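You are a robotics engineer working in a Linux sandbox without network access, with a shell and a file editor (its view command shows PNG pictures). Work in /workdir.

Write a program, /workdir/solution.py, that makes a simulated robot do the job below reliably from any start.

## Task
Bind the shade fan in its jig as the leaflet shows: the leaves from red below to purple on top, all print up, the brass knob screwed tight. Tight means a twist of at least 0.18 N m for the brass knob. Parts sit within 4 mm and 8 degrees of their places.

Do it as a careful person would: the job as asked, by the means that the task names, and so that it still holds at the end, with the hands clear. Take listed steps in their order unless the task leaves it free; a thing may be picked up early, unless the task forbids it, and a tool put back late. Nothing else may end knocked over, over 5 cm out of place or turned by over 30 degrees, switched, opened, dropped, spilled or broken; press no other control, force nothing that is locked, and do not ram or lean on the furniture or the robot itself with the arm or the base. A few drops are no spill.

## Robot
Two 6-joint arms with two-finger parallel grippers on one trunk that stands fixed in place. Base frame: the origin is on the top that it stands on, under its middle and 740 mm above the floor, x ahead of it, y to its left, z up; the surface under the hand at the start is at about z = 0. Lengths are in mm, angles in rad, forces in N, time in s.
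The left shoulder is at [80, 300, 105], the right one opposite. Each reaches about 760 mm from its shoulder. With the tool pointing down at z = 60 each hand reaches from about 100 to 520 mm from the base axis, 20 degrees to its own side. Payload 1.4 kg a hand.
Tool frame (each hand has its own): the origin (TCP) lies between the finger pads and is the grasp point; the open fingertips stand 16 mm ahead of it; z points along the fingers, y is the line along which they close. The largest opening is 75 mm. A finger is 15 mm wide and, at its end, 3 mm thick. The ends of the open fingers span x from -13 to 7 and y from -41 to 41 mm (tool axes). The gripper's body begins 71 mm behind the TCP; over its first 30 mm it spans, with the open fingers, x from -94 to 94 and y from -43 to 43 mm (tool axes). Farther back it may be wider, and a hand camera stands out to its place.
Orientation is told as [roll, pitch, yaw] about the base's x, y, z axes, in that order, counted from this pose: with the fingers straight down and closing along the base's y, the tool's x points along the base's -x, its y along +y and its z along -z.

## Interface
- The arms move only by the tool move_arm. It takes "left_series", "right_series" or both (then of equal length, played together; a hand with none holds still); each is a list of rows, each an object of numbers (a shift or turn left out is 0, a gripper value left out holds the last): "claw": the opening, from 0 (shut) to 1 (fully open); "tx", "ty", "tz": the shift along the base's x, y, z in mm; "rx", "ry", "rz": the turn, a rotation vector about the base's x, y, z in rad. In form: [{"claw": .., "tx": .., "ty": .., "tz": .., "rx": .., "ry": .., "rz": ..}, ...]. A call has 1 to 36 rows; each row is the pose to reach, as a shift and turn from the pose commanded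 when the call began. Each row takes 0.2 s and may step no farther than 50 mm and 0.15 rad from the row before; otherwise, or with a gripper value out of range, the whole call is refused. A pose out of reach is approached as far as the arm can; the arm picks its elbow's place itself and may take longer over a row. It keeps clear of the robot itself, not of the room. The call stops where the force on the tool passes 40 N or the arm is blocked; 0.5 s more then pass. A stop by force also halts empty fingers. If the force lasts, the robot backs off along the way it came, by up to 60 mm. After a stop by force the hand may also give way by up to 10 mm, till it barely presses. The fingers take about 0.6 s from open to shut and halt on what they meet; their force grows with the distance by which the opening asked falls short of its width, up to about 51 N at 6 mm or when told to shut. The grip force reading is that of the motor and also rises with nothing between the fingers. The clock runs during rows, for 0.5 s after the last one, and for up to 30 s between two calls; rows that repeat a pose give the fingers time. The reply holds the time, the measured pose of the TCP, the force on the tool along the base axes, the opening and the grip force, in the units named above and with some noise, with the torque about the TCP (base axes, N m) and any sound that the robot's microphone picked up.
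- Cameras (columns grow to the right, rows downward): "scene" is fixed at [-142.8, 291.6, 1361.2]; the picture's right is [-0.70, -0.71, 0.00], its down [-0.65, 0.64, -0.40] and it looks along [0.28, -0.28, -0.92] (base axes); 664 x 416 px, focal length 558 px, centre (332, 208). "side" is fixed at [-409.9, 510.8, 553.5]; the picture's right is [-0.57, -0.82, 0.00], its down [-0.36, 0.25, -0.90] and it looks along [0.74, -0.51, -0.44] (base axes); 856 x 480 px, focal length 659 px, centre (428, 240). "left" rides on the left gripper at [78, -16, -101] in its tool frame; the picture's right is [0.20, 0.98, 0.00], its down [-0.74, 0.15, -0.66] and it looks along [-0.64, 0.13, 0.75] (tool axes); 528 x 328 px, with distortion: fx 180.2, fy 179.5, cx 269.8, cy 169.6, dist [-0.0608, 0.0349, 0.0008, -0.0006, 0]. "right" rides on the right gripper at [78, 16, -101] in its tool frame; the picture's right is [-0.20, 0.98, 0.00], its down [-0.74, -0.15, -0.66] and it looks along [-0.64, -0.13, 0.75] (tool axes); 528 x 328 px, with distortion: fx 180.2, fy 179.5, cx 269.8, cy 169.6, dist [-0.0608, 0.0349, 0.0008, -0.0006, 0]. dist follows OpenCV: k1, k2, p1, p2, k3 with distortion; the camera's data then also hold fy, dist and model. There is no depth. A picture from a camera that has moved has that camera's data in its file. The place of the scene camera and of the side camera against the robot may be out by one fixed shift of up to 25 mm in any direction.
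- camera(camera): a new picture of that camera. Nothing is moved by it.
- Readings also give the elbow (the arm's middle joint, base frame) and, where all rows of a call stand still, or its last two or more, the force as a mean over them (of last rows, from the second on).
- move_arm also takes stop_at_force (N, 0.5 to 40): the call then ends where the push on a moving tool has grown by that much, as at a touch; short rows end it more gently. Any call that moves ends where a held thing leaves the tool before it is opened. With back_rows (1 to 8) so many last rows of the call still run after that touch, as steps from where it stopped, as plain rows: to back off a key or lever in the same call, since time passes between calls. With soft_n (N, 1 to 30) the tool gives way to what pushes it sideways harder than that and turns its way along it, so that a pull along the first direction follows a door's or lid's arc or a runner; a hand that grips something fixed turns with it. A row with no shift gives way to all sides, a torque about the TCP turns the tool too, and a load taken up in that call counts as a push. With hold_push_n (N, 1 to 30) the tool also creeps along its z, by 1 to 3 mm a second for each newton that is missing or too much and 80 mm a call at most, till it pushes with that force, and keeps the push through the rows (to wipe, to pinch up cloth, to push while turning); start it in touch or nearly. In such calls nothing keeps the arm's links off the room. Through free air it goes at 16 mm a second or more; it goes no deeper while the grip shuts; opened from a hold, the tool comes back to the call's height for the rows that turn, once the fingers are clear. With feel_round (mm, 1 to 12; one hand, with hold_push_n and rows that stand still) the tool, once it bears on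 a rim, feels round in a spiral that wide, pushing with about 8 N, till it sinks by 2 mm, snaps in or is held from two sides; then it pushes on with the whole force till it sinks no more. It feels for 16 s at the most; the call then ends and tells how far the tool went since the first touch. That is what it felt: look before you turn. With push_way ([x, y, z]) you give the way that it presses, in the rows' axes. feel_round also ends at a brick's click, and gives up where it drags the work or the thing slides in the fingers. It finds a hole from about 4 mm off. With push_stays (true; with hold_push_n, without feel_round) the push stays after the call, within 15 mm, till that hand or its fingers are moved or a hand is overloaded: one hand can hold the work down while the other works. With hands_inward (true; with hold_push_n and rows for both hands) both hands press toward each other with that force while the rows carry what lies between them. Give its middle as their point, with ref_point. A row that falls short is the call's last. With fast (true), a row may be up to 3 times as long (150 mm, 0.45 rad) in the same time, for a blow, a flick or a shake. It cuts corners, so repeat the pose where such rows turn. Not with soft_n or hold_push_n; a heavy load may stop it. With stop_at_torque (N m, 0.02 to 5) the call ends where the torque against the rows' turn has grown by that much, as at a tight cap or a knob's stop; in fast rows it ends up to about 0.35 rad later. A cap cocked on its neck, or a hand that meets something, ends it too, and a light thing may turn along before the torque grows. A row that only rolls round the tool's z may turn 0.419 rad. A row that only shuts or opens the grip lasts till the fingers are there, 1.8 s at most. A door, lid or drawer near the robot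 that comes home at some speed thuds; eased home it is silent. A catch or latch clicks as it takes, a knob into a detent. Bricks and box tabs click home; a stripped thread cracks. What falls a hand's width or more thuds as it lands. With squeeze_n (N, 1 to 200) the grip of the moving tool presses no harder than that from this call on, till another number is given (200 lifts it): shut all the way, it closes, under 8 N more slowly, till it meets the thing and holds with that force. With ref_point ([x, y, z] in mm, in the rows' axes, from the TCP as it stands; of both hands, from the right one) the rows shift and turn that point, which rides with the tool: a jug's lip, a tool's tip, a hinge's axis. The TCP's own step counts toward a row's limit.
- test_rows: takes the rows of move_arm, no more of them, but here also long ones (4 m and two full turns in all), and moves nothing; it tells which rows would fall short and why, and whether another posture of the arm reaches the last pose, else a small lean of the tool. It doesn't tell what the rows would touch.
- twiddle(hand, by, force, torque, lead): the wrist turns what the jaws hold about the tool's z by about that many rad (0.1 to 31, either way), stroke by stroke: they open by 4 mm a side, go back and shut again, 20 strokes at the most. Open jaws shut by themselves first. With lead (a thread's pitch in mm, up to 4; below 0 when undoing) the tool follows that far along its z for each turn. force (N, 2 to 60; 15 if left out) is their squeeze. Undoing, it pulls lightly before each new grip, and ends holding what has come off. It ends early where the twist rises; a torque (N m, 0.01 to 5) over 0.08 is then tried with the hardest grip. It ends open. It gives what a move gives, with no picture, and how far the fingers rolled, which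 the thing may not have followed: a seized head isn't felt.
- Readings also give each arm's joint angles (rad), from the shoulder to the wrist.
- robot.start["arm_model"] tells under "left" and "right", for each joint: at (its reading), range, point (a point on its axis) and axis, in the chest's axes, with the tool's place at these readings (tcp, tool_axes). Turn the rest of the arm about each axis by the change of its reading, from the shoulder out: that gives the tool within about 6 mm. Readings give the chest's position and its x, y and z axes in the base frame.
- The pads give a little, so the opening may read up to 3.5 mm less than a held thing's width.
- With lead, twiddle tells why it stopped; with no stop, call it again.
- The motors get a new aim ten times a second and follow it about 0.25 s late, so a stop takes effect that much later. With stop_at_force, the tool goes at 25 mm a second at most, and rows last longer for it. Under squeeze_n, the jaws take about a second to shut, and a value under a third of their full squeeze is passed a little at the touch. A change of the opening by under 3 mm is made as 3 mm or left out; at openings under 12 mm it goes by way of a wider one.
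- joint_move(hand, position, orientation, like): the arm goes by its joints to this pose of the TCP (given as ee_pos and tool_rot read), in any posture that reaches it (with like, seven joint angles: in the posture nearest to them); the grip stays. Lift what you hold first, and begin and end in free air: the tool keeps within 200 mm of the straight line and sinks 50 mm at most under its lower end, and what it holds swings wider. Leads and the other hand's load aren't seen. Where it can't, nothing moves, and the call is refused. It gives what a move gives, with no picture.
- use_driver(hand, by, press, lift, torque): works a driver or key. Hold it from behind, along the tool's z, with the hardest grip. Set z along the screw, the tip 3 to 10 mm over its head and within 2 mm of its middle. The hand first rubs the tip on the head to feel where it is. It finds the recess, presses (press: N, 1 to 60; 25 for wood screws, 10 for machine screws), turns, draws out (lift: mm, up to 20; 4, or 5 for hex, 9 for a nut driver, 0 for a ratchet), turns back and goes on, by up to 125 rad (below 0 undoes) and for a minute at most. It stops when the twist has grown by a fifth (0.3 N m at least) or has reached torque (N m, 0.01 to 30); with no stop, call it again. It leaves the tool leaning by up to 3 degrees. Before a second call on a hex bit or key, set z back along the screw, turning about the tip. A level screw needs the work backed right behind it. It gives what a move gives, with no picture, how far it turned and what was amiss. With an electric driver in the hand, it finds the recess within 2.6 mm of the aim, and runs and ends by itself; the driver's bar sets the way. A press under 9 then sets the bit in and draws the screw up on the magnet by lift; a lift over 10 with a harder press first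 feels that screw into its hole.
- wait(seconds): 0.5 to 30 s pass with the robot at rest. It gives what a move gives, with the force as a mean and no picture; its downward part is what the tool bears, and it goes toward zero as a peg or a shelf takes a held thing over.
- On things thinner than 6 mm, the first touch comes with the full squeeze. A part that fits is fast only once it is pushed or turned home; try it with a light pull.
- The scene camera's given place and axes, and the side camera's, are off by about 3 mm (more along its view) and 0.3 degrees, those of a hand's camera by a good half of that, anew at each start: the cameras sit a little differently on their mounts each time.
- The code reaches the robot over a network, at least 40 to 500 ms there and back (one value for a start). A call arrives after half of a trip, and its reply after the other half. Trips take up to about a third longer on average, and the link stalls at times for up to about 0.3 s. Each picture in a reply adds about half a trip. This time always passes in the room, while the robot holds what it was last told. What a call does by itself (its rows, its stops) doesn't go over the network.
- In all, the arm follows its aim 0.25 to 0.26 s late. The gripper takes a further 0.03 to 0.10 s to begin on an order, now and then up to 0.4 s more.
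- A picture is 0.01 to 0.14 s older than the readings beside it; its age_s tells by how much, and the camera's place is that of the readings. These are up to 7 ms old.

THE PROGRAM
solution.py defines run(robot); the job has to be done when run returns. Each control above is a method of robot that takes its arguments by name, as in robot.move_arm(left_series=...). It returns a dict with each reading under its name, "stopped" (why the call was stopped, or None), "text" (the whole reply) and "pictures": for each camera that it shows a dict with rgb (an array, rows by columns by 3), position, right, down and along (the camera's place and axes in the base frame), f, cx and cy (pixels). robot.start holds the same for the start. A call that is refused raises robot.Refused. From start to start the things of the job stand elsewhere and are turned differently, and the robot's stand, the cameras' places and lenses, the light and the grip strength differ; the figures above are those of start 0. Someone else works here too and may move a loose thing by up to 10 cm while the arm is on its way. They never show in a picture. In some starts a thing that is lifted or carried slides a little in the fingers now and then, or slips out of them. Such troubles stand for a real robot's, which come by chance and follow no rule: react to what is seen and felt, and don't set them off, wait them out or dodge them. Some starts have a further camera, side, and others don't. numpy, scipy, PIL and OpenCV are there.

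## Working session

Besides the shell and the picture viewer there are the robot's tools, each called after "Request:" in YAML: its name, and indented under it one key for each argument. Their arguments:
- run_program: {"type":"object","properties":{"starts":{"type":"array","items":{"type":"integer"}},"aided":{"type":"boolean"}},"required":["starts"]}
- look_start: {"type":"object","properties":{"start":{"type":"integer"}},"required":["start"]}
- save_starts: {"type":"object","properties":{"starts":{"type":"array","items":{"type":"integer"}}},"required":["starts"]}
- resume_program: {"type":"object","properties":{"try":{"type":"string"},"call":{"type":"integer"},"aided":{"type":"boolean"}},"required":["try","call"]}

Start 0 reads:
clock: 0.0
left_ee_pos: [397.4, 294.8, 112.5]
left_tool_rot: [-0.009, 0.012, 0.002]
left_ft_force: [-0.2, -0.1, -1.1]
left_moment: [0.01, -0.02, 0.0]
left_grip_width: 75.0
left_finger_force: 0.1
left_joint angles: [0.009, 0.44, 0.0, 1.339, 1.375, 1.562, 0.01]
left_elbow: [191.9, 299.0, 343.9]
right_ee_pos: [396.1, -295.7, 118.9]
right_tool_rot: [0.009, 0.035, -0.003]
right_ft_force: [0.3, 0.1, -0.2]
right_moment: [0.03, 0.0, -0.04]
right_grip_width: 75.0
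right_finger_force: 0.1
right_joint angles: [0.007, 0.459, 0.0, 1.29, 1.428, 1.562, 0.01]
right_elbow: [197.1, -299.1, 342.0]
chest position: [-0.2, -0.1, 105.0]
chest axes: [[1.0, 0.0, 0.0], [0.0, 1.0, 0.0], [0.0, 0.0, 1.0]]
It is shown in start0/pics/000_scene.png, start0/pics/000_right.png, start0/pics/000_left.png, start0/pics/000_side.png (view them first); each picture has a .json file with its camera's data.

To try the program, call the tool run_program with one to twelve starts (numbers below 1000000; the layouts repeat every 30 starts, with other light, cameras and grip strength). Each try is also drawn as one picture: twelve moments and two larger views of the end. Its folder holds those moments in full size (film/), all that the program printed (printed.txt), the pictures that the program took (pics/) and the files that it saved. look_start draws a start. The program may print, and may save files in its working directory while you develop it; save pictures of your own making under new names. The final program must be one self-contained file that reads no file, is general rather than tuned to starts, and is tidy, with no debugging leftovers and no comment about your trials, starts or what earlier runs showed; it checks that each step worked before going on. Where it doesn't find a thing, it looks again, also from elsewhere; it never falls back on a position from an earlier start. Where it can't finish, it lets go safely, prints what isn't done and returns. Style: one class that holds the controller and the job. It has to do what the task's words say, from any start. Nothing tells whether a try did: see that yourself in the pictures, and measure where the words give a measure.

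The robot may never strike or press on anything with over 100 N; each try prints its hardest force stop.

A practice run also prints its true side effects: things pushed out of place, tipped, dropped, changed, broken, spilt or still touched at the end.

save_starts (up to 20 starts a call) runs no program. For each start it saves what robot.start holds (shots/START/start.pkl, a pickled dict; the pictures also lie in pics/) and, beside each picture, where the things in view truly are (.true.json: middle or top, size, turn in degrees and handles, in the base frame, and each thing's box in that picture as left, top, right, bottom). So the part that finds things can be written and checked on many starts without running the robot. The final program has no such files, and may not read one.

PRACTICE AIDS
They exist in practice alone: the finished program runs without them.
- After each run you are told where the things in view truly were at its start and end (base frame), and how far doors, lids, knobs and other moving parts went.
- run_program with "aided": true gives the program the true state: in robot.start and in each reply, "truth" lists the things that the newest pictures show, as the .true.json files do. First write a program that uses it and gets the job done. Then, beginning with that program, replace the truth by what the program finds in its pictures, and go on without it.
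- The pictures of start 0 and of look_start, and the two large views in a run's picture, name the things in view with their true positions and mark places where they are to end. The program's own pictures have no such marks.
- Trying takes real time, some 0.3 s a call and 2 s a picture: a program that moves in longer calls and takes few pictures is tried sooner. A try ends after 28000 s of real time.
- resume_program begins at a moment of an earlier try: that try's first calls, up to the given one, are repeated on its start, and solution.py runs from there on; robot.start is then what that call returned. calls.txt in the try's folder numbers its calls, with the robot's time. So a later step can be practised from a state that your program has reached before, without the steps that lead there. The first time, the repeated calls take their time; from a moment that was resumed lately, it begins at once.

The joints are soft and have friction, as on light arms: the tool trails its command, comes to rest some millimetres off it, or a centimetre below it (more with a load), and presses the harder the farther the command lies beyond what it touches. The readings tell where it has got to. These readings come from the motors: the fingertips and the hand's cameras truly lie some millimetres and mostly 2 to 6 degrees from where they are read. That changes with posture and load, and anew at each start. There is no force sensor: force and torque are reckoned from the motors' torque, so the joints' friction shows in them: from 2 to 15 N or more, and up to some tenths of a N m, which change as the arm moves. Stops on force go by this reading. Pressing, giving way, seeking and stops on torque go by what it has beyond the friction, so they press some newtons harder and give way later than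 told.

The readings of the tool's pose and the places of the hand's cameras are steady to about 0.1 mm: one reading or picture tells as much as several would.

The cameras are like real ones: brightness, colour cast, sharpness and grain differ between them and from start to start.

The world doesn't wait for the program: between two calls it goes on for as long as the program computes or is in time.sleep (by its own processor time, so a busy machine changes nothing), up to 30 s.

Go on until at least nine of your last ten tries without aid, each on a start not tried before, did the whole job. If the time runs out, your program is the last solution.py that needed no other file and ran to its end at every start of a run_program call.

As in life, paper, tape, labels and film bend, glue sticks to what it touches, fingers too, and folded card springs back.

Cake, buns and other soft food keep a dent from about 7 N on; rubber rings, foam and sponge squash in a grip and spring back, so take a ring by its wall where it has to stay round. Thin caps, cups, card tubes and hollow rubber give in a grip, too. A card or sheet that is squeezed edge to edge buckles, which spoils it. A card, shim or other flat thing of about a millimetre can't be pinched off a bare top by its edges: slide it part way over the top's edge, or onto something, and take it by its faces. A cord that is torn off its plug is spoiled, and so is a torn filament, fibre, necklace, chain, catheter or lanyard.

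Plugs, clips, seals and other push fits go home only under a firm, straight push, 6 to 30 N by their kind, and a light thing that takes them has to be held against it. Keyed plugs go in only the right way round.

```bash
cd /workdir; ls -laR . | head -50; nproc; free -g; python3 -c "import cv2, scipy, numpy; print(cv2.__version__, scipy.__version__, numpy.__version__)"; for f in start0/pics/*.json; do echo $f; cat $f; echo; done
```

```text
.:
total 16
drwxr-xr-x  4 agent agent 4096 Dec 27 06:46 .
drwxr-xr-x 22 root  root  4096 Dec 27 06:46 ..
drwxr-xr-x  2 agent agent 4096 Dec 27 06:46 pics
drwxr-xr-x  3 agent agent 4096 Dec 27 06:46 start0

./pics:
total 8
drwxr-xr-x 2 agent agent 4096 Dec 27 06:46 .
drwxr-xr-x 4 agent agent 4096 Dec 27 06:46 ..

./start0:
total 12
drwxr-xr-x 3 agent agent 4096 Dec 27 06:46 .
drwxr-xr-x 4 agent agent 4096 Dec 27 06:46 ..
drwxr-xr-x 2 agent agent 4096 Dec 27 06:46 pics

./start0/pics:
total 1580
drwxr-xr-x 2 agent agent   4096 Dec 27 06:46 .
drwxr-xr-x 3 agent agent   4096 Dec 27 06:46 ..
-rw-r--r-- 1 agent agent    273 Jan  1  1970 000_left.json
-rw-r--r-- 1 agent agent 264640 Jan  1  1970 000_left.png
-rw-r--r-- 1 agent agent    276 Jan  1  1970 000_right.json
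-rw-r--r-- 1 agent agent 233095 Jan  1  1970 000_right.png
-rw-r--r-- 1 agent agent    198 Jan  1  1970 000_scene.json
-rw-r--r-- 1 agent agent 428956 Jan  1  1970 000_scene.png
-rw-r--r-- 1 agent agent    194 Jan  1  1970 000_side.json
-rw-r--r-- 1 agent agent 659991 Jan  1  1970 000_side.png
2
               total        used        free      shared  buff/cache   available
Mem:               3           0           3           0           0           3
Swap:              0           0           0
4.12.0 1.16.1 2.3.5
start0/pics/000_left.json
{"position": [321.5, 278.6, 213.9], "right": [-0.2051, 0.9787, -0.006], "down": [0.7472, 0.1605, 0.645], "along": [0.6322, 0.1278, -0.7642], "f": 180.2, "cx": 269.8, "cy": 169.6, "fy": 179.5, "dist": [-0.0608, 0.0349, 0.0008, -0.0006, 0], "model": "radial", "age_s": 0.026}
start0/pics/000_right.json
{"position": [323.0, -279.8, 222.1], "right": [0.2053, 0.9787, -0.0006], "down": [0.7615, -0.1594, 0.6283], "along": [0.6147, -0.1294, -0.778], "f": 180.2, "cx": 269.8, "cy": 169.6, "fy": 179.5, "dist": [-0.0608, 0.0349, 0.0008, -0.0006, 0], "model": "radial", "age_s": 0.025}
start0/pics/000_scene.json
{"position": [-142.8, 291.6, 1361.2], "right": [-0.7033, -0.7109, 0.0], "down": [-0.6516, 0.6446, -0.3999], "along": [0.2843, -0.2812, -0.9166], "f": 558.5, "cx": 332.0, "cy": 208.0, "age_s": 0.017}
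start0/pics/000_side.json
{"position": [-409.9, 510.8, 553.5], "right": [-0.5683, -0.8228, 0.0], "down": [-0.3587, 0.2477, -0.9], "along": [0.7405, -0.5115, -0.4359], "f": 659.4, "cx": 428.0, "cy": 240.0, "age_s": 0.037}
```

View /workdir/start0/pics/000_scene.png

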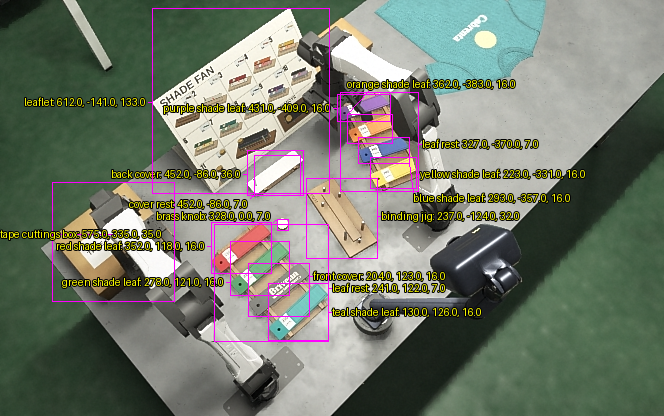

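View /workdir/start0/pics/000_side.png

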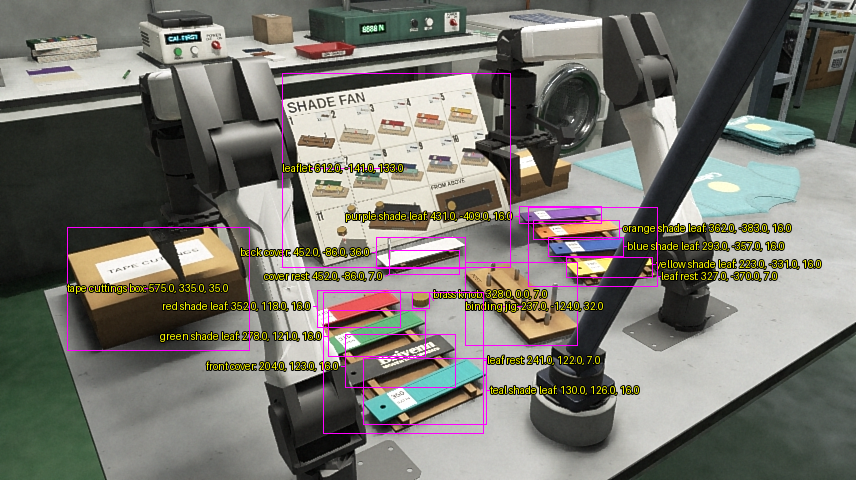

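View /workdir/start0/pics/000_left.png

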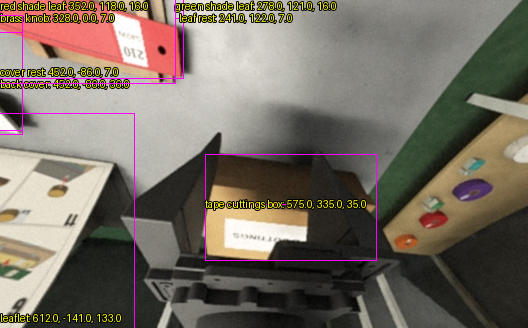

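View /workdir/start0/pics/000_right.png

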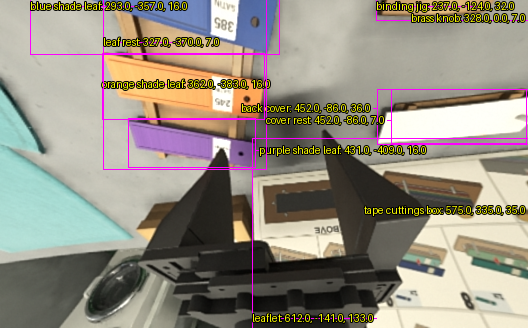

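Request:
save_starts:
  starts: [0,1,2,3,4,5,6,7,8,9,10,11,12,13,14,15,16,17,18,19]

```text
shots/0: start.pkl, pics/000_scene.true.json, pics/000_right.true.json, pics/000_left.true.json, pics/000_side.true.json
shots/1: start.pkl, pics/000_scene.true.json, pics/000_right.true.json, pics/000_left.true.json, pics/000_side.true.json
shots/2: start.pkl, pics/000_scene.true.json, pics/000_right.true.json, pics/000_left.true.json, pics/000_side.true.json
shots/3: start.pkl, pics/000_scene.true.json, pics/000_right.true.json, pics/000_left.true.json, pics/000_side.true.json
shots/4: start.pkl, pics/000_scene.true.json, pics/000_right.true.json, pics/000_left.true.json, pics/000_side.true.json
shots/5: start.pkl, pics/000_scene.true.json, pics/000_right.true.json, pics/000_left.true.json, pics/000_side.true.json
shots/6: start.pkl, pics/000_scene.true.json, pics/000_right.true.json, pics/000_left.true.json, pics/000_side.true.json
shots/7: start.pkl, pics/000_scene.true.json, pics/000_right.true.json, pics/000_left.true.json, pics/000_side.true.json
shots/8: start.pkl, pics/000_scene.true.json, pics/000_right.true.json, pics/000_left.true.json, pics/000_side.true.json
shots/9: start.pkl, pics/000_scene.true.json, pics/000_right.true.json, pics/000_left.true.json, pics/000_side.true.json
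shots/10: start.pkl, pics/000_scene.true.json, pics/000_right.true.json, pics/000_left.true.json, pics/000_side.true.json
shots/11: start.pkl, pics/000_scene.true.json, pics/000_right.true.json, pics/000_left.true.json, pics/000_side.true.json
shots/12: start.pkl, pics/000_scene.true.json, pics/000_right.true.json, pics/000_left.true.json, pics/000_side.true.json
shots/13: start.pkl, pics/000_scene.true.json, pics/000_right.true.json, pics/000_left.true.json, pics/000_side.true.json
shots/14: start.pkl, pics/000_scene.true.json, pics/000_right.true.json, pics/000_left.true.json, pics/000_side.true.json
shots/15: start.pkl, pics/000_scene.true.json, pics/000_right.true.json, pics/000_left.true.json, pics/000_side.true.json
shots/16: start.pkl, pics/000_scene.true.json, pics/000_right.true.json, pics/000_left.true.json, pics/000_side.true.json
shots/17: start.pkl, pics/000_scene.true.json, pics/000_right.true.json, pics/000_left.true.json, pics/000_side.true.json
shots/18: start.pkl, pics/000_scene.true.json, pics/000_right.true.json, pics/000_left.true.json, pics/000_side.true.json
shots/19: start.pkl, pics/000_scene.true.json, pics/000_right.true.json, pics/000_left.true.json, pics/000_side.true.json
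```

Request:
save_starts:
  starts: [20,21,22,23,24,25,26,27,28,29]

```text
shots/20: start.pkl, pics/000_scene.true.json, pics/000_right.true.json, pics/000_left.true.json, pics/000_side.true.json
shots/21: start.pkl, pics/000_scene.true.json, pics/000_right.true.json, pics/000_left.true.json, pics/000_side.true.json
shots/22: start.pkl, pics/000_scene.true.json, pics/000_right.true.json, pics/000_left.true.json, pics/000_side.true.json
shots/23: start.pkl, pics/000_scene.true.json, pics/000_right.true.json, pics/000_left.true.json, pics/000_side.true.json
shots/24: start.pkl, pics/000_scene.true.json, pics/000_right.true.json, pics/000_left.true.json, pics/000_side.true.json
shots/25: start.pkl, pics/000_scene.true.json, pics/000_right.true.json, pics/000_left.true.json, pics/000_side.true.json
shots/26: start.pkl, pics/000_scene.true.json, pics/000_right.true.json, pics/000_left.true.json, pics/000_side.true.json
shots/27: start.pkl, pics/000_scene.true.json, pics/000_right.true.json, pics/000_left.true.json, pics/000_side.true.json
shots/28: start.pkl, pics/000_scene.true.json, pics/000_right.true.json, pics/000_left.true.json, pics/000_side.true.json
shots/29: start.pkl, pics/000_scene.true.json, pics/000_right.true.json, pics/000_left.true.json, pics/000_side.true.json
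```

```bash
cd /workdir; ls -R shots/0 shots/1; cat shots/0/pics/000_scene.true.json; python3 -c "
import pickle
d=pickle.load(open('shots/0/start.pkl','rb'))
for k,v in d.items():
    if k=='pictures':
        for c,p in v.items(): print(c,{kk:(vv.shape if kk=='rgb' else vv) for kk,vv in p.items()})
    else: print(k,v)
"
```

```text
shots/0:
pics
start.pkl

shots/0/pics:
000_left.json
000_left.png
000_left.true.json
000_right.json
000_right.png
000_right.true.json
000_scene.json
000_scene.png
000_scene.true.json
000_side.json
000_side.png
000_side.true.json

shots/1:
pics
start.pkl

shots/1/pics:
000_left.json
000_left.png
000_left.true.json
000_right.json
000_right.png
000_right.true.json
000_scene.json
000_scene.png
000_scene.true.json
000_side.json
000_side.png
000_side.true.json
{"time_s": 0.0, "things": [{"name": "binding jig", "centre": [237.0, -124.0, 32.0], "size": [215.0, 85.0, 64.0], "yaw": 168.0, "tilt": 0, "foot_top_z": [0.0, 64.0], "box": [306, 178, 377, 258]}, {"name": "back cover", "centre": [452.0, -86.0, 36.0], "size": [160.0, 42.0, 45.0], "yaw": -94.0, "tilt": 0, "foot_top_z": [14.0, 59.0], "box": [247, 150, 303, 195]}, {"name": "red shade leaf", "centre": [352.0, 118.0, 16.0], "size": [160.0, 42.0, 4.0], "yaw": -93.0, "tilt": 0, "foot_top_z": [14.0, 18.0], "box": [211, 222, 271, 273]}, {"name": "orange shade leaf", "centre": [362.0, -383.0, 16.0], "size": [160.0, 42.0, 4.0], "yaw": -110.0, "tilt": 0, "foot_top_z": [14.0, 18.0], "box": [347, 114, 392, 143]}, {"name": "yellow shade leaf", "centre": [223.0, -331.0, 16.0], "size": [160.0, 42.0, 4.0], "yaw": -109.0, "tilt": 0, "foot_top_z": [14.0, 18.0], "box": [370, 157, 416, 188]}, {"name": "green shade leaf", "centre": [278.0, 121.0, 16.0], "size": [160.0, 42.0, 4.0], "yaw": -91.0, "tilt": 0, "foot_top_z":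 [14.0, 18.0], "box": [230, 241, 289, 295]}, {"name": "teal shade leaf", "centre": [130.0, 126.0, 16.0], "size": [160.0, 42.0, 4.0], "yaw": -90.0, "tilt": 0, "foot_top_z": [14.0, 18.0], "box": [268, 283, 328, 340]}, {"name": "blue shade leaf", "centre": [293.0, -357.0, 16.0], "size": [160.0, 42.0, 4.0], "yaw": -114.0, "tilt": 0, "foot_top_z": [14.0, 18.0], "box": [358, 137, 409, 163]}, {"name": "purple shade leaf", "centre": [431.0, -409.0, 16.0], "size": [160.0, 42.0, 4.0], "yaw": -112.0, "tilt": 0, "foot_top_z": [14.0, 18.0], "box": [337, 94, 390, 121]}, {"name": "front cover", "centre": [204.0, 123.0, 16.0], "size": [160.0, 42.0, 4.0], "yaw": -94.0, "tilt": 0, "foot_top_z": [14.0, 18.0], "box": [248, 263, 309, 316]}, {"name": "brass knob", "centre": [328.0, 0.0, 7.0], "size": [28.0, 28.0, 13.0], "yaw": -60.0, "tilt": 0, "foot_top_z": [0.0, 13.0], "box": [277, 219, 288, 230]}, {"name": "leaf rest", "centre": [327.0, -370.0, 7.0], "size": [130.0, 290.0, 14.0], "yaw": -111.0, "tilt": 0, "foot_top_z": [0.0, 14.0], "box": [340, 92, 418, 191]}, {"name": "tape cuttings box", "centre": [575.0, 335.0, 35.0], "size": [220.0, 200.0, 70.0], "yaw": -90.0, "tilt": 0, "foot_top_z": [0.0, 70.0], "box": [52, 182, 174, 301]}, {"name": "cover rest", "centre": [452.0, -86.0, 7.0], "size": [130.0, 50.0, 14.0], "yaw": -94.0, "tilt": 0, "foot_top_z": [0.0, 14.0], "box": [254, 155, 300, 195]}, {"name": "leaf rest", "centre": [241.0, 122.0, 7.0], "size": [130.0, 290.0, 14.0], "yaw": -92.0, "tilt": 0, "foot_top_z": [0.0, 14.0], "box": [214, 224, 328, 341]}, {"name": "leaflet", "centre": [612.0, -141.0, 133.0], "size": [420.0, 193.0, 265.0], "yaw": -91.0, "tilt": 0, "foot_top_z": [0.0, 265.0], "box": [152, 8, 329, 193]}]}stopped None
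text clock: 0.0
left_ee_pos: [397.4, 294.8, 112.5]
left_tool_rot: [-0.009, 0.012, 0.002]
left_ft_force: [-0.2, -0.1, -1.1]
left_moment: [0.01, -0.02, 0.0]
left_grip_width: 75.0
left_finger_force: 0.1
left_joint angles: [0.009, 0.44, 0.0, 1.339, 1.375, 1.562, 0.01]
left_elbow: [191.9, 299.0, 343.9]
right_ee_pos: [396.1, -295.7, 118.9]
right_tool_rot: [0.009, 0.035, -0.003]
right_ft_force: [0.3, 0.1, -0.2]
right_moment: [0.03, 0.0, -0.04]
right_grip_width: 75.0
right_finger_force: 0.1
right_joint angles: [0.007, 0.459, 0.0, 1.29, 1.428, 1.562, 0.01]
right_elbow: [197.1, -299.1, 342.0]
chest position: [-0.2, -0.1, 105.0]
chest axes: [[1.0, 0.0, 0.0], [0.0, 1.0, 0.0], [0.0, 0.0, 1.0]]
clock 0.0
left_ee_pos [397.4, 294.8, 112.5]
left_tool_rot [-0.009, 0.012, 0.002]
left_ft_force [-0.2, -0.1, -1.1]
left_moment [0.01, -0.02, 0.0]
left_grip_width 75.0
left_finger_force 0.1
left_joint angles [0.009, 0.44, 0.0, 1.339, 1.375, 1.562, 0.01]
left_elbow [191.9, 299.0, 343.9]
right_ee_pos [396.1, -295.7, 118.9]
right_tool_rot [0.009, 0.035, -0.003]
right_ft_force [0.3, 0.1, -0.2]
right_moment [0.03, 0.0, -0.04]
right_grip_width 75.0
right_finger_force 0.1
right_joint angles [0.007, 0.459, 0.0, 1.29, 1.428, 1.562, 0.01]
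right_elbow [197.1, -299.1, 342.0]
chest position [-0.2, -0.1, 105.0]
chest axes [[1.0, 0.0, 0.0], [0.0, 1.0, 0.0], [0.0, 0.0, 1.0]]
scene {'position': array([-142.8,  291.6, 1361.2]), 'right': array([-0.7033, -0.7109,  0.    ]), 'down': array([-0.6516,  0.6446, -0.3999]), 'along': array([ 0.2843, -0.2812, -0.9166]), 'f': 558.5, 'cx': 332.0, 'cy': 208.0, 'age_s': 0.017, 'rgb': (416, 664, 3)}
right {'position': array([ 323. , -279.8,  222.1]), 'right': array([ 2.053e-01,  9.787e-01, -6.000e-04]), 'down': array([ 0.7615, -0.1594,  0.6283]), 'along': array([ 0.6147, -0.1294, -0.778 ]), 'f': 180.2, 'cx': 269.8, 'cy': 169.6, 'fy': 179.5, 'dist': array([-0.0608,  0.0349,  0.0008, -0.0006,  0.    ]), 'model': 'radial', 'age_s': 0.025, 'rgb': (328, 528, 3)}
left {'position': array([321.5, 278.6, 213.9]), 'right': array([-0.2051,  0.9787, -0.006 ]), 'down': array([0.7472, 0.1605, 0.645 ]), 'along': array([ 0.6322,  0.1278, -0.7642]), 'f': 180.2, 'cx': 269.8, 'cy': 169.6, 'fy': 179.5, 'dist': array([-0.0608,  0.0349,  0.0008, -0.0006,  0.    ]), 'model': 'radial', 'age_s': 0.026, 'rgb': (328, 528, 3)}
side {'position': array([-409.9,  510.8,  553.5]), 'right': array([-0.5683, -0.8228,  0.    ]), 'down': array([-0.3587,  0.2477, -0.9   ]), 'along': array([ 0.7405, -0.5115, -0.4359]), 'f': 659.4, 'cx': 428.0, 'cy': 240.0, 'age_s': 0.037, 'rgb': (480, 856, 3)}
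arm_model {'left': {'at': [0.00942, 0.43965, 0.0, 1.33954, 1.37514, 1.56277, 0.01134], 'range': [[-2.58309, 3.01942], [-1.53589, 2.05949], [0.0, 0.0], [0.03491, 3.05433], [-1.53589, 1.53589], [0.03491, 3.10669], [-2.05949, 2.05949]], 'point': [[60.0, 300.0, -40.9], [80.0, 299.8, 0.0], [80.0, 299.8, 0.0], [192.3, 298.7, 238.9], [444.4, 296.3, 247.0], [483.0, 296.0, 172.5], [443.1, 296.1, 137.7]], 'axis': [[0.0, 0.0, -1.0], [0.0095, 1.0, 0.0], [0.0, 0.0, 0.0], [0.0095, 1.0, 0.0], [0.0095, 1.0, 0.0], [0.9999, -0.0095, -0.0126], [0.0126, 0.0079, 0.9999]], 'slides': [False, False, False, False, False, False, False], 'tcp': [397.4, 295.0, 7.3], 'tool_axes': [[-0.9999, -0.0019, 0.0126], [-0.002, 1.0, -0.0079], [-0.0126, -0.0079, -0.9999]]}, 'right': {'at': [0.0075, 0.4592, 0.0, 1.28945, 1.42803, 1.56224, 0.01047], 'range': [[-2.58309, 3.01942], [-1.53589, 2.05949], [0.0, 0.0], [0.03491, 3.05433], [-1.53589, 1.53589], [0.03491, 3.10669], [-2.05949, 2.05949]], 'point': [[60.0, -300.0, -40.9], [80.0, -299.8, 0.0], [80.0, -299.8, 0.0], [197.0, -298.9, 236.7], [448.8, -297.0, 252.4], [485.6, -296.8, 177.0], [444.9, -296.8, 143.1]], 'axis': [[0.0, 0.0, 1.0], [-0.0076, 1.0, 0.0], [0.0, 0.0, 0.0], [-0.0076, 1.0, 0.0], [-0.0076, 1.0, 0.0], [-0.9994, -0.0076, 0.0351], [-0.0352, 0.0082, -0.9993]], 'slides': [False, False, False, False, False, False, False], 'tcp': [396.3, -295.6, 13.8], 'tool_axes': [[-0.9994, 0.0028, 0.0352], [0.0031, 1.0, 0.0081], [-0.0352, 0.0082, -0.9993]]}}
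```

```bash
cd /workdir; cat > tab.py <<'E'
import json,pickle,glob,os
for s in range(30):
    d=pickle.load(open(f'shots/{s}/start.pkl','rb'))
    th={}
    L=[]
    for f in sorted(glob.glob(f'shots/{s}/pics/*.true.json')):
        for t in json.load(open(f))['things']:
            k=(t['name'],tuple(t['centre']))
            if k not in th: th[k]=t
    cams=[c for c in ['scene','side','left','right'] if c in d]
    print('==',s,cams,d['scene']['position'],d['scene']['f'],d['scene']['rgb'].shape,d['left']['rgb'].shape,d['left']['f'],d['left_ee_pos'],d['right_ee_pos'],d['chest position'])
    print('   ','; '.join(f"{t['name'].replace(' shade leaf','')} {int(t['centre'][0])},{int(t['centre'][1])},{int(t['centre'][2])} y{int(t['yaw'])}" for t in sorted(th.values(),key=lambda t:t['name'])))
E
python3 tab.py
```

```text
Traceback (most recent call last):
  File "/workdir/tab.py", line 11, in <module>
    print('==',s,cams,d['scene']['position'],d['scene']['f'],d['scene']['rgb'].shape,d['left']['rgb'].shape,d['left']['f'],d['left_ee_pos'],d['right_ee_pos'],d['chest position'])
                      ~^^^^^^^^^
KeyError: 'scene'
```

```bash
cd /workdir; mkdir -p v; python3 -c "
import cv2,numpy as np
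im=cv2.imread('shots/0/pics/000_side.png')
c=im[60:270,270:530]
cv2.imwrite('v/a.png',cv2.resize(c,None,fx=5,fy=5,interpolation=cv2.INTER_CUBIC))
c=im[190:440,300:680]
cv2.imwrite('v/b.png',cv2.resize(c,None,fx=4,fy=4,interpolation=cv2.INTER_CUBIC))
"
```

```text
(no output)
```

View /workdir/v/a.png

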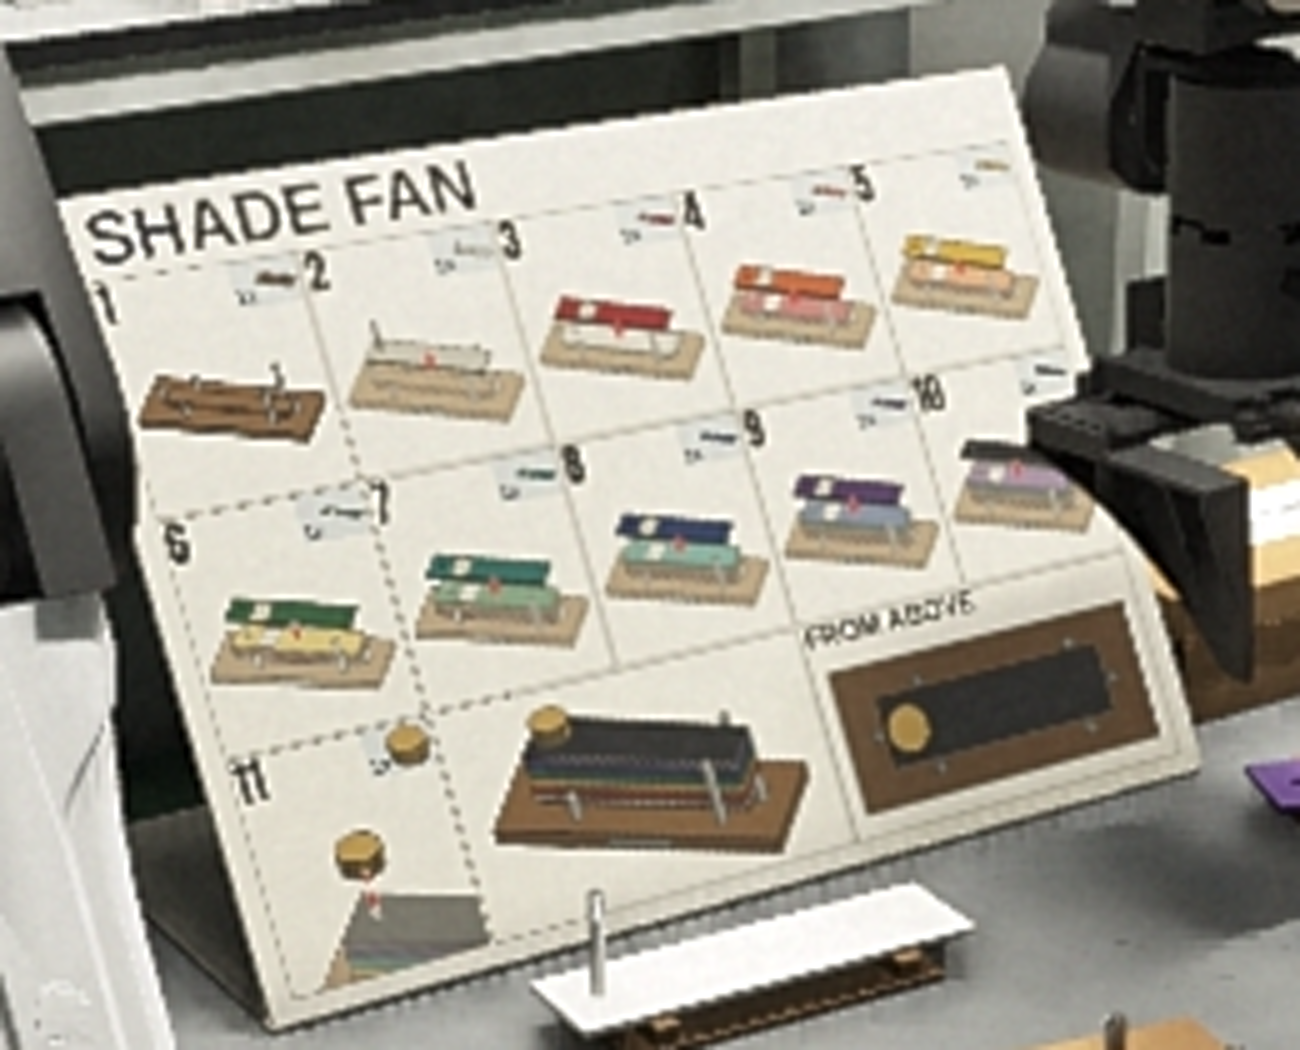

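View /workdir/v/b.png

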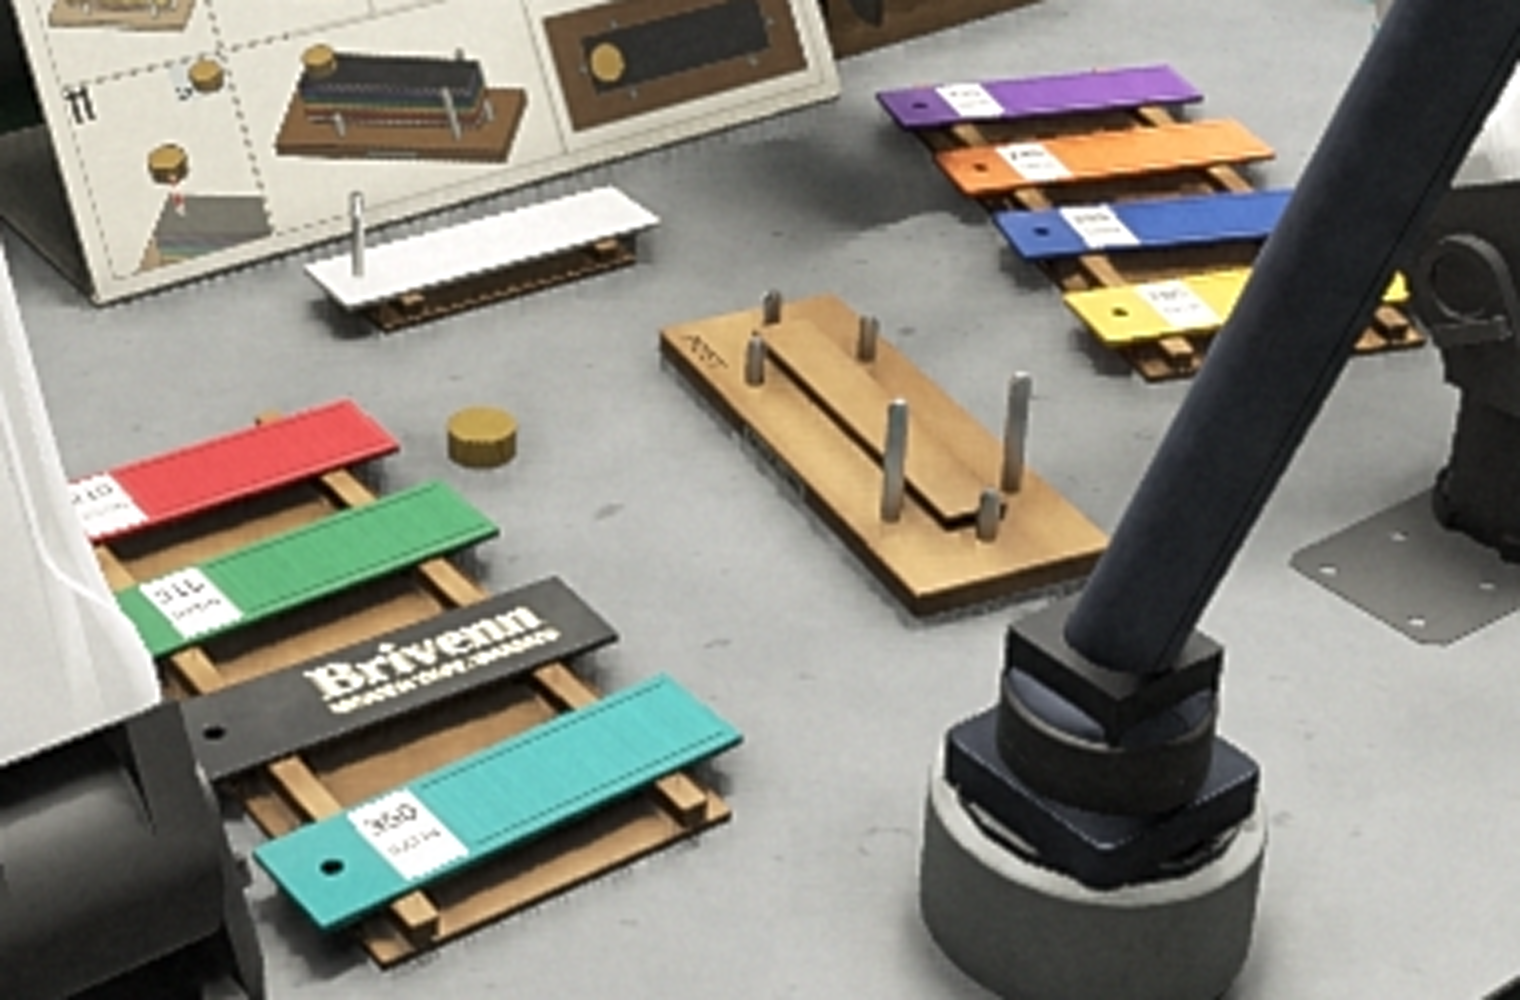

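```bash
cd /workdir; cat > tab.py <<'E'
import json,pickle,glob,os
for s in range(30):
    d=pickle.load(open(f'shots/{s}/start.pkl','rb'))
    P=d['pictures']
    th={}
    L=[]
    for f in sorted(glob.glob(f'shots/{s}/pics/*.true.json')):
        for t in json.load(open(f))['things']:
            k=(t['name'],tuple(t['centre']))
            if k not in th: th[k]=t
    cams=[c for c in ['scene','side','left','right'] if c in P]
    print('==',s,cams,P['scene']['position'],P['scene']['f'],P['scene']['rgb'].shape,P['left']['rgb'].shape,P['left']['f'],d['left_ee_pos'],d['right_ee_pos'],d['chest position'])
    print('   ','; '.join(f"{t['name'].replace(' shade leaf','')} {int(t['centre'][0])},{int(t['centre'][1])},{int(t['centre'][2])} y{int(t['yaw'])}" for t in sorted(th.values(),key=lambda t:t['name'])))
E
python3 tab.py
```

```text
== 0 ['scene', 'side', 'left', 'right'] [-142.8  291.6 1361.2] 558.5 (416, 664, 3) (328, 528, 3) 180.2 [397.4, 294.8, 112.5] [396.1, -295.7, 118.9] [-0.2, -0.1, 105.0]
    back cover 452,-86,36 y-94; binding jig 237,-124,32 y168; blue 293,-357,16 y-114; brass knob 328,0,7 y-60; cover rest 452,-86,7 y-94; front cover 204,123,16 y-94; green 278,121,16 y-91; leaf rest 327,-370,7 y-111; leaf rest 241,122,7 y-92; leaflet 612,-141,133 y-91; orange 362,-383,16 y-110; purple 431,-409,16 y-112; red 352,118,16 y-93; tape cuttings box 575,335,35 y-90; teal 130,126,16 y-90; yellow 223,-331,16 y-109
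== 1 ['scene', 'side', 'left', 'right'] [  63.4  119.9 1065. ] 386.7 (416, 664, 3) (328, 528, 3) 180.2 [399.3, 294.8, 121.1] [394.1, -295.1, 121.7] [0.1, -0.2, 104.9]
    back cover 445,-90,32 y-66; binding jig 305,-120,32 y-90; blue 275,-388,16 y-111; brass knob 393,-218,7 y177; cover rest 412,-90,7 y-93; front cover 258,150,16 y-89; green 332,153,16 y-86; leaf rest 310,-399,7 y-108; leaf rest 295,151,7 y-87; leaflet 609,-120,133 y-90; orange 346,-410,16 y-107; purple 416,-433,16 y-109; red 406,156,16 y-88; tape cuttings box 575,335,35 y-90; teal 184,146,16 y-85; yellow 205,-365,16 y-106
== 2 ['scene', 'side', 'left', 'right'] [-149.3 -297.9 1372.9] 571.5 (416, 664, 3) (328, 528, 3) 180.2 [393.9, 295.6, 122.1] [160.1, -540.5, 123.2] [-0.1, -0.0, 104.8]
    back cover 475,-215,29 y-93; binding jig 305,-220,32 y-90; blue 231,-509,16 y-77; brass knob 31,-157,7 y154; front cover 284,27,16 y-91; green 358,28,16 y-88; leaf rest 266,-499,7 y-74; leaf rest 321,27,7 y-89; orange 302,-488,16 y-73; purple 373,-468,16 y-75; red 432,29,16 y-90; tape cuttings box 575,235,35 y-90; teal 210,26,16 y-87; yellow 159,-530,16 y-72
== 3 ['scene', 'side', 'left', 'right'] [  -2.6 -339.3 1028. ] 571.5 (416, 664, 3) (328, 528, 3) 180.2 [397.2, 295.1, 105.1] [396.7, -295.3, 119.3] [0.1, -0.1, 105.0]
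    back cover 448,-237,29 y-112; binding jig 229,-180,32 y159; blue 275,-383,16 y-97; brass knob 256,-560,7 y151; cover rest 414,-158,7 y-94; front cover 268,13,16 y-84; green 342,23,16 y-81; leaf rest 312,-386,7 y-94; leaf rest 305,18,7 y-82; leaflet 619,-212,133 y-90; orange 349,-389,16 y-93; purple 423,-395,16 y-95; red 415,33,16 y-83; tape cuttings box 575,235,35 y-90; teal 195,3,16 y-80; yellow 202,-378,16 y-92
== 4 ['scene', 'side', 'left', 'right'] [-6.0000e-01  1.9270e+02  1.0354e+03] 483.2 (416, 664, 3) (328, 528, 3) 180.2 [396.7, 295.6, 112.7] [396.8, -295.9, 119.6] [-0.1, 0.1, 105.1]
    back cover 451,-87,35 y-100; binding jig 305,-120,32 y-90; blue 292,-372,16 y-108; brass knob 101,-86,7 y-74; cover rest 418,-84,7 y-82; front cover 241,99,16 y-82; green 314,111,16 y-79; leaf rest 327,-381,7 y-105; leaf rest 278,105,7 y-80; leaflet 608,-112,133 y-88; orange 363,-391,16 y-104; purple 435,-411,16 y-106; red 387,124,16 y-81; tape cuttings box 575,335,35 y-90; teal 168,86,16 y-78; yellow 220,-352,16 y-103
== 5 ['scene', 'side', 'left', 'right'] [  25.5  161.9 1038.2] 406.4 (416, 664, 3) (328, 528, 3) 180.2 [397.5, 295.6, 106.1] [188.7, -628.8, 116.1] [-0.0, 0.2, 105.0]Traceback (most recent call last):
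  File "/workdir/tab.py", line 13, in <module>
    print('   ','; '.join(f"{t['name'].replace(' shade leaf','')} {int(t['centre'][0])},{int(t['centre'][1])},{int(t['centre'][2])} y{int(t['yaw'])}" for t in sorted(th.values(),key=lambda t:t['name'])))
                ~~~~~~~~~^^^^^^^^^^^^^^^^^^^^^^^^^^^^^^^^^^^^^^^^^^^^^^^^^^^^^^^^^^^^^^^^^^^^^^^^^^^^^^^^^^^^^^^^^^^^^^^^^^^^^^^^^^^^^^^^^^^^^^^^^^^^^^^^^^^^^^^^^^^^^^^^^^^^^^^^^^^^^^^^^^^^^^^^^^^^^^^^^
  File "/workdir/tab.py", line 13, in <genexpr>
    print('   ','; '.join(f"{t['name'].replace(' shade leaf','')} {int(t['centre'][0])},{int(t['centre'][1])},{int(t['centre'][2])} y{int(t['yaw'])}" for t in sorted(th.values(),key=lambda t:t['name'])))
                                                                                                                                          ~^^^^^^^
KeyError: 'yaw'
```

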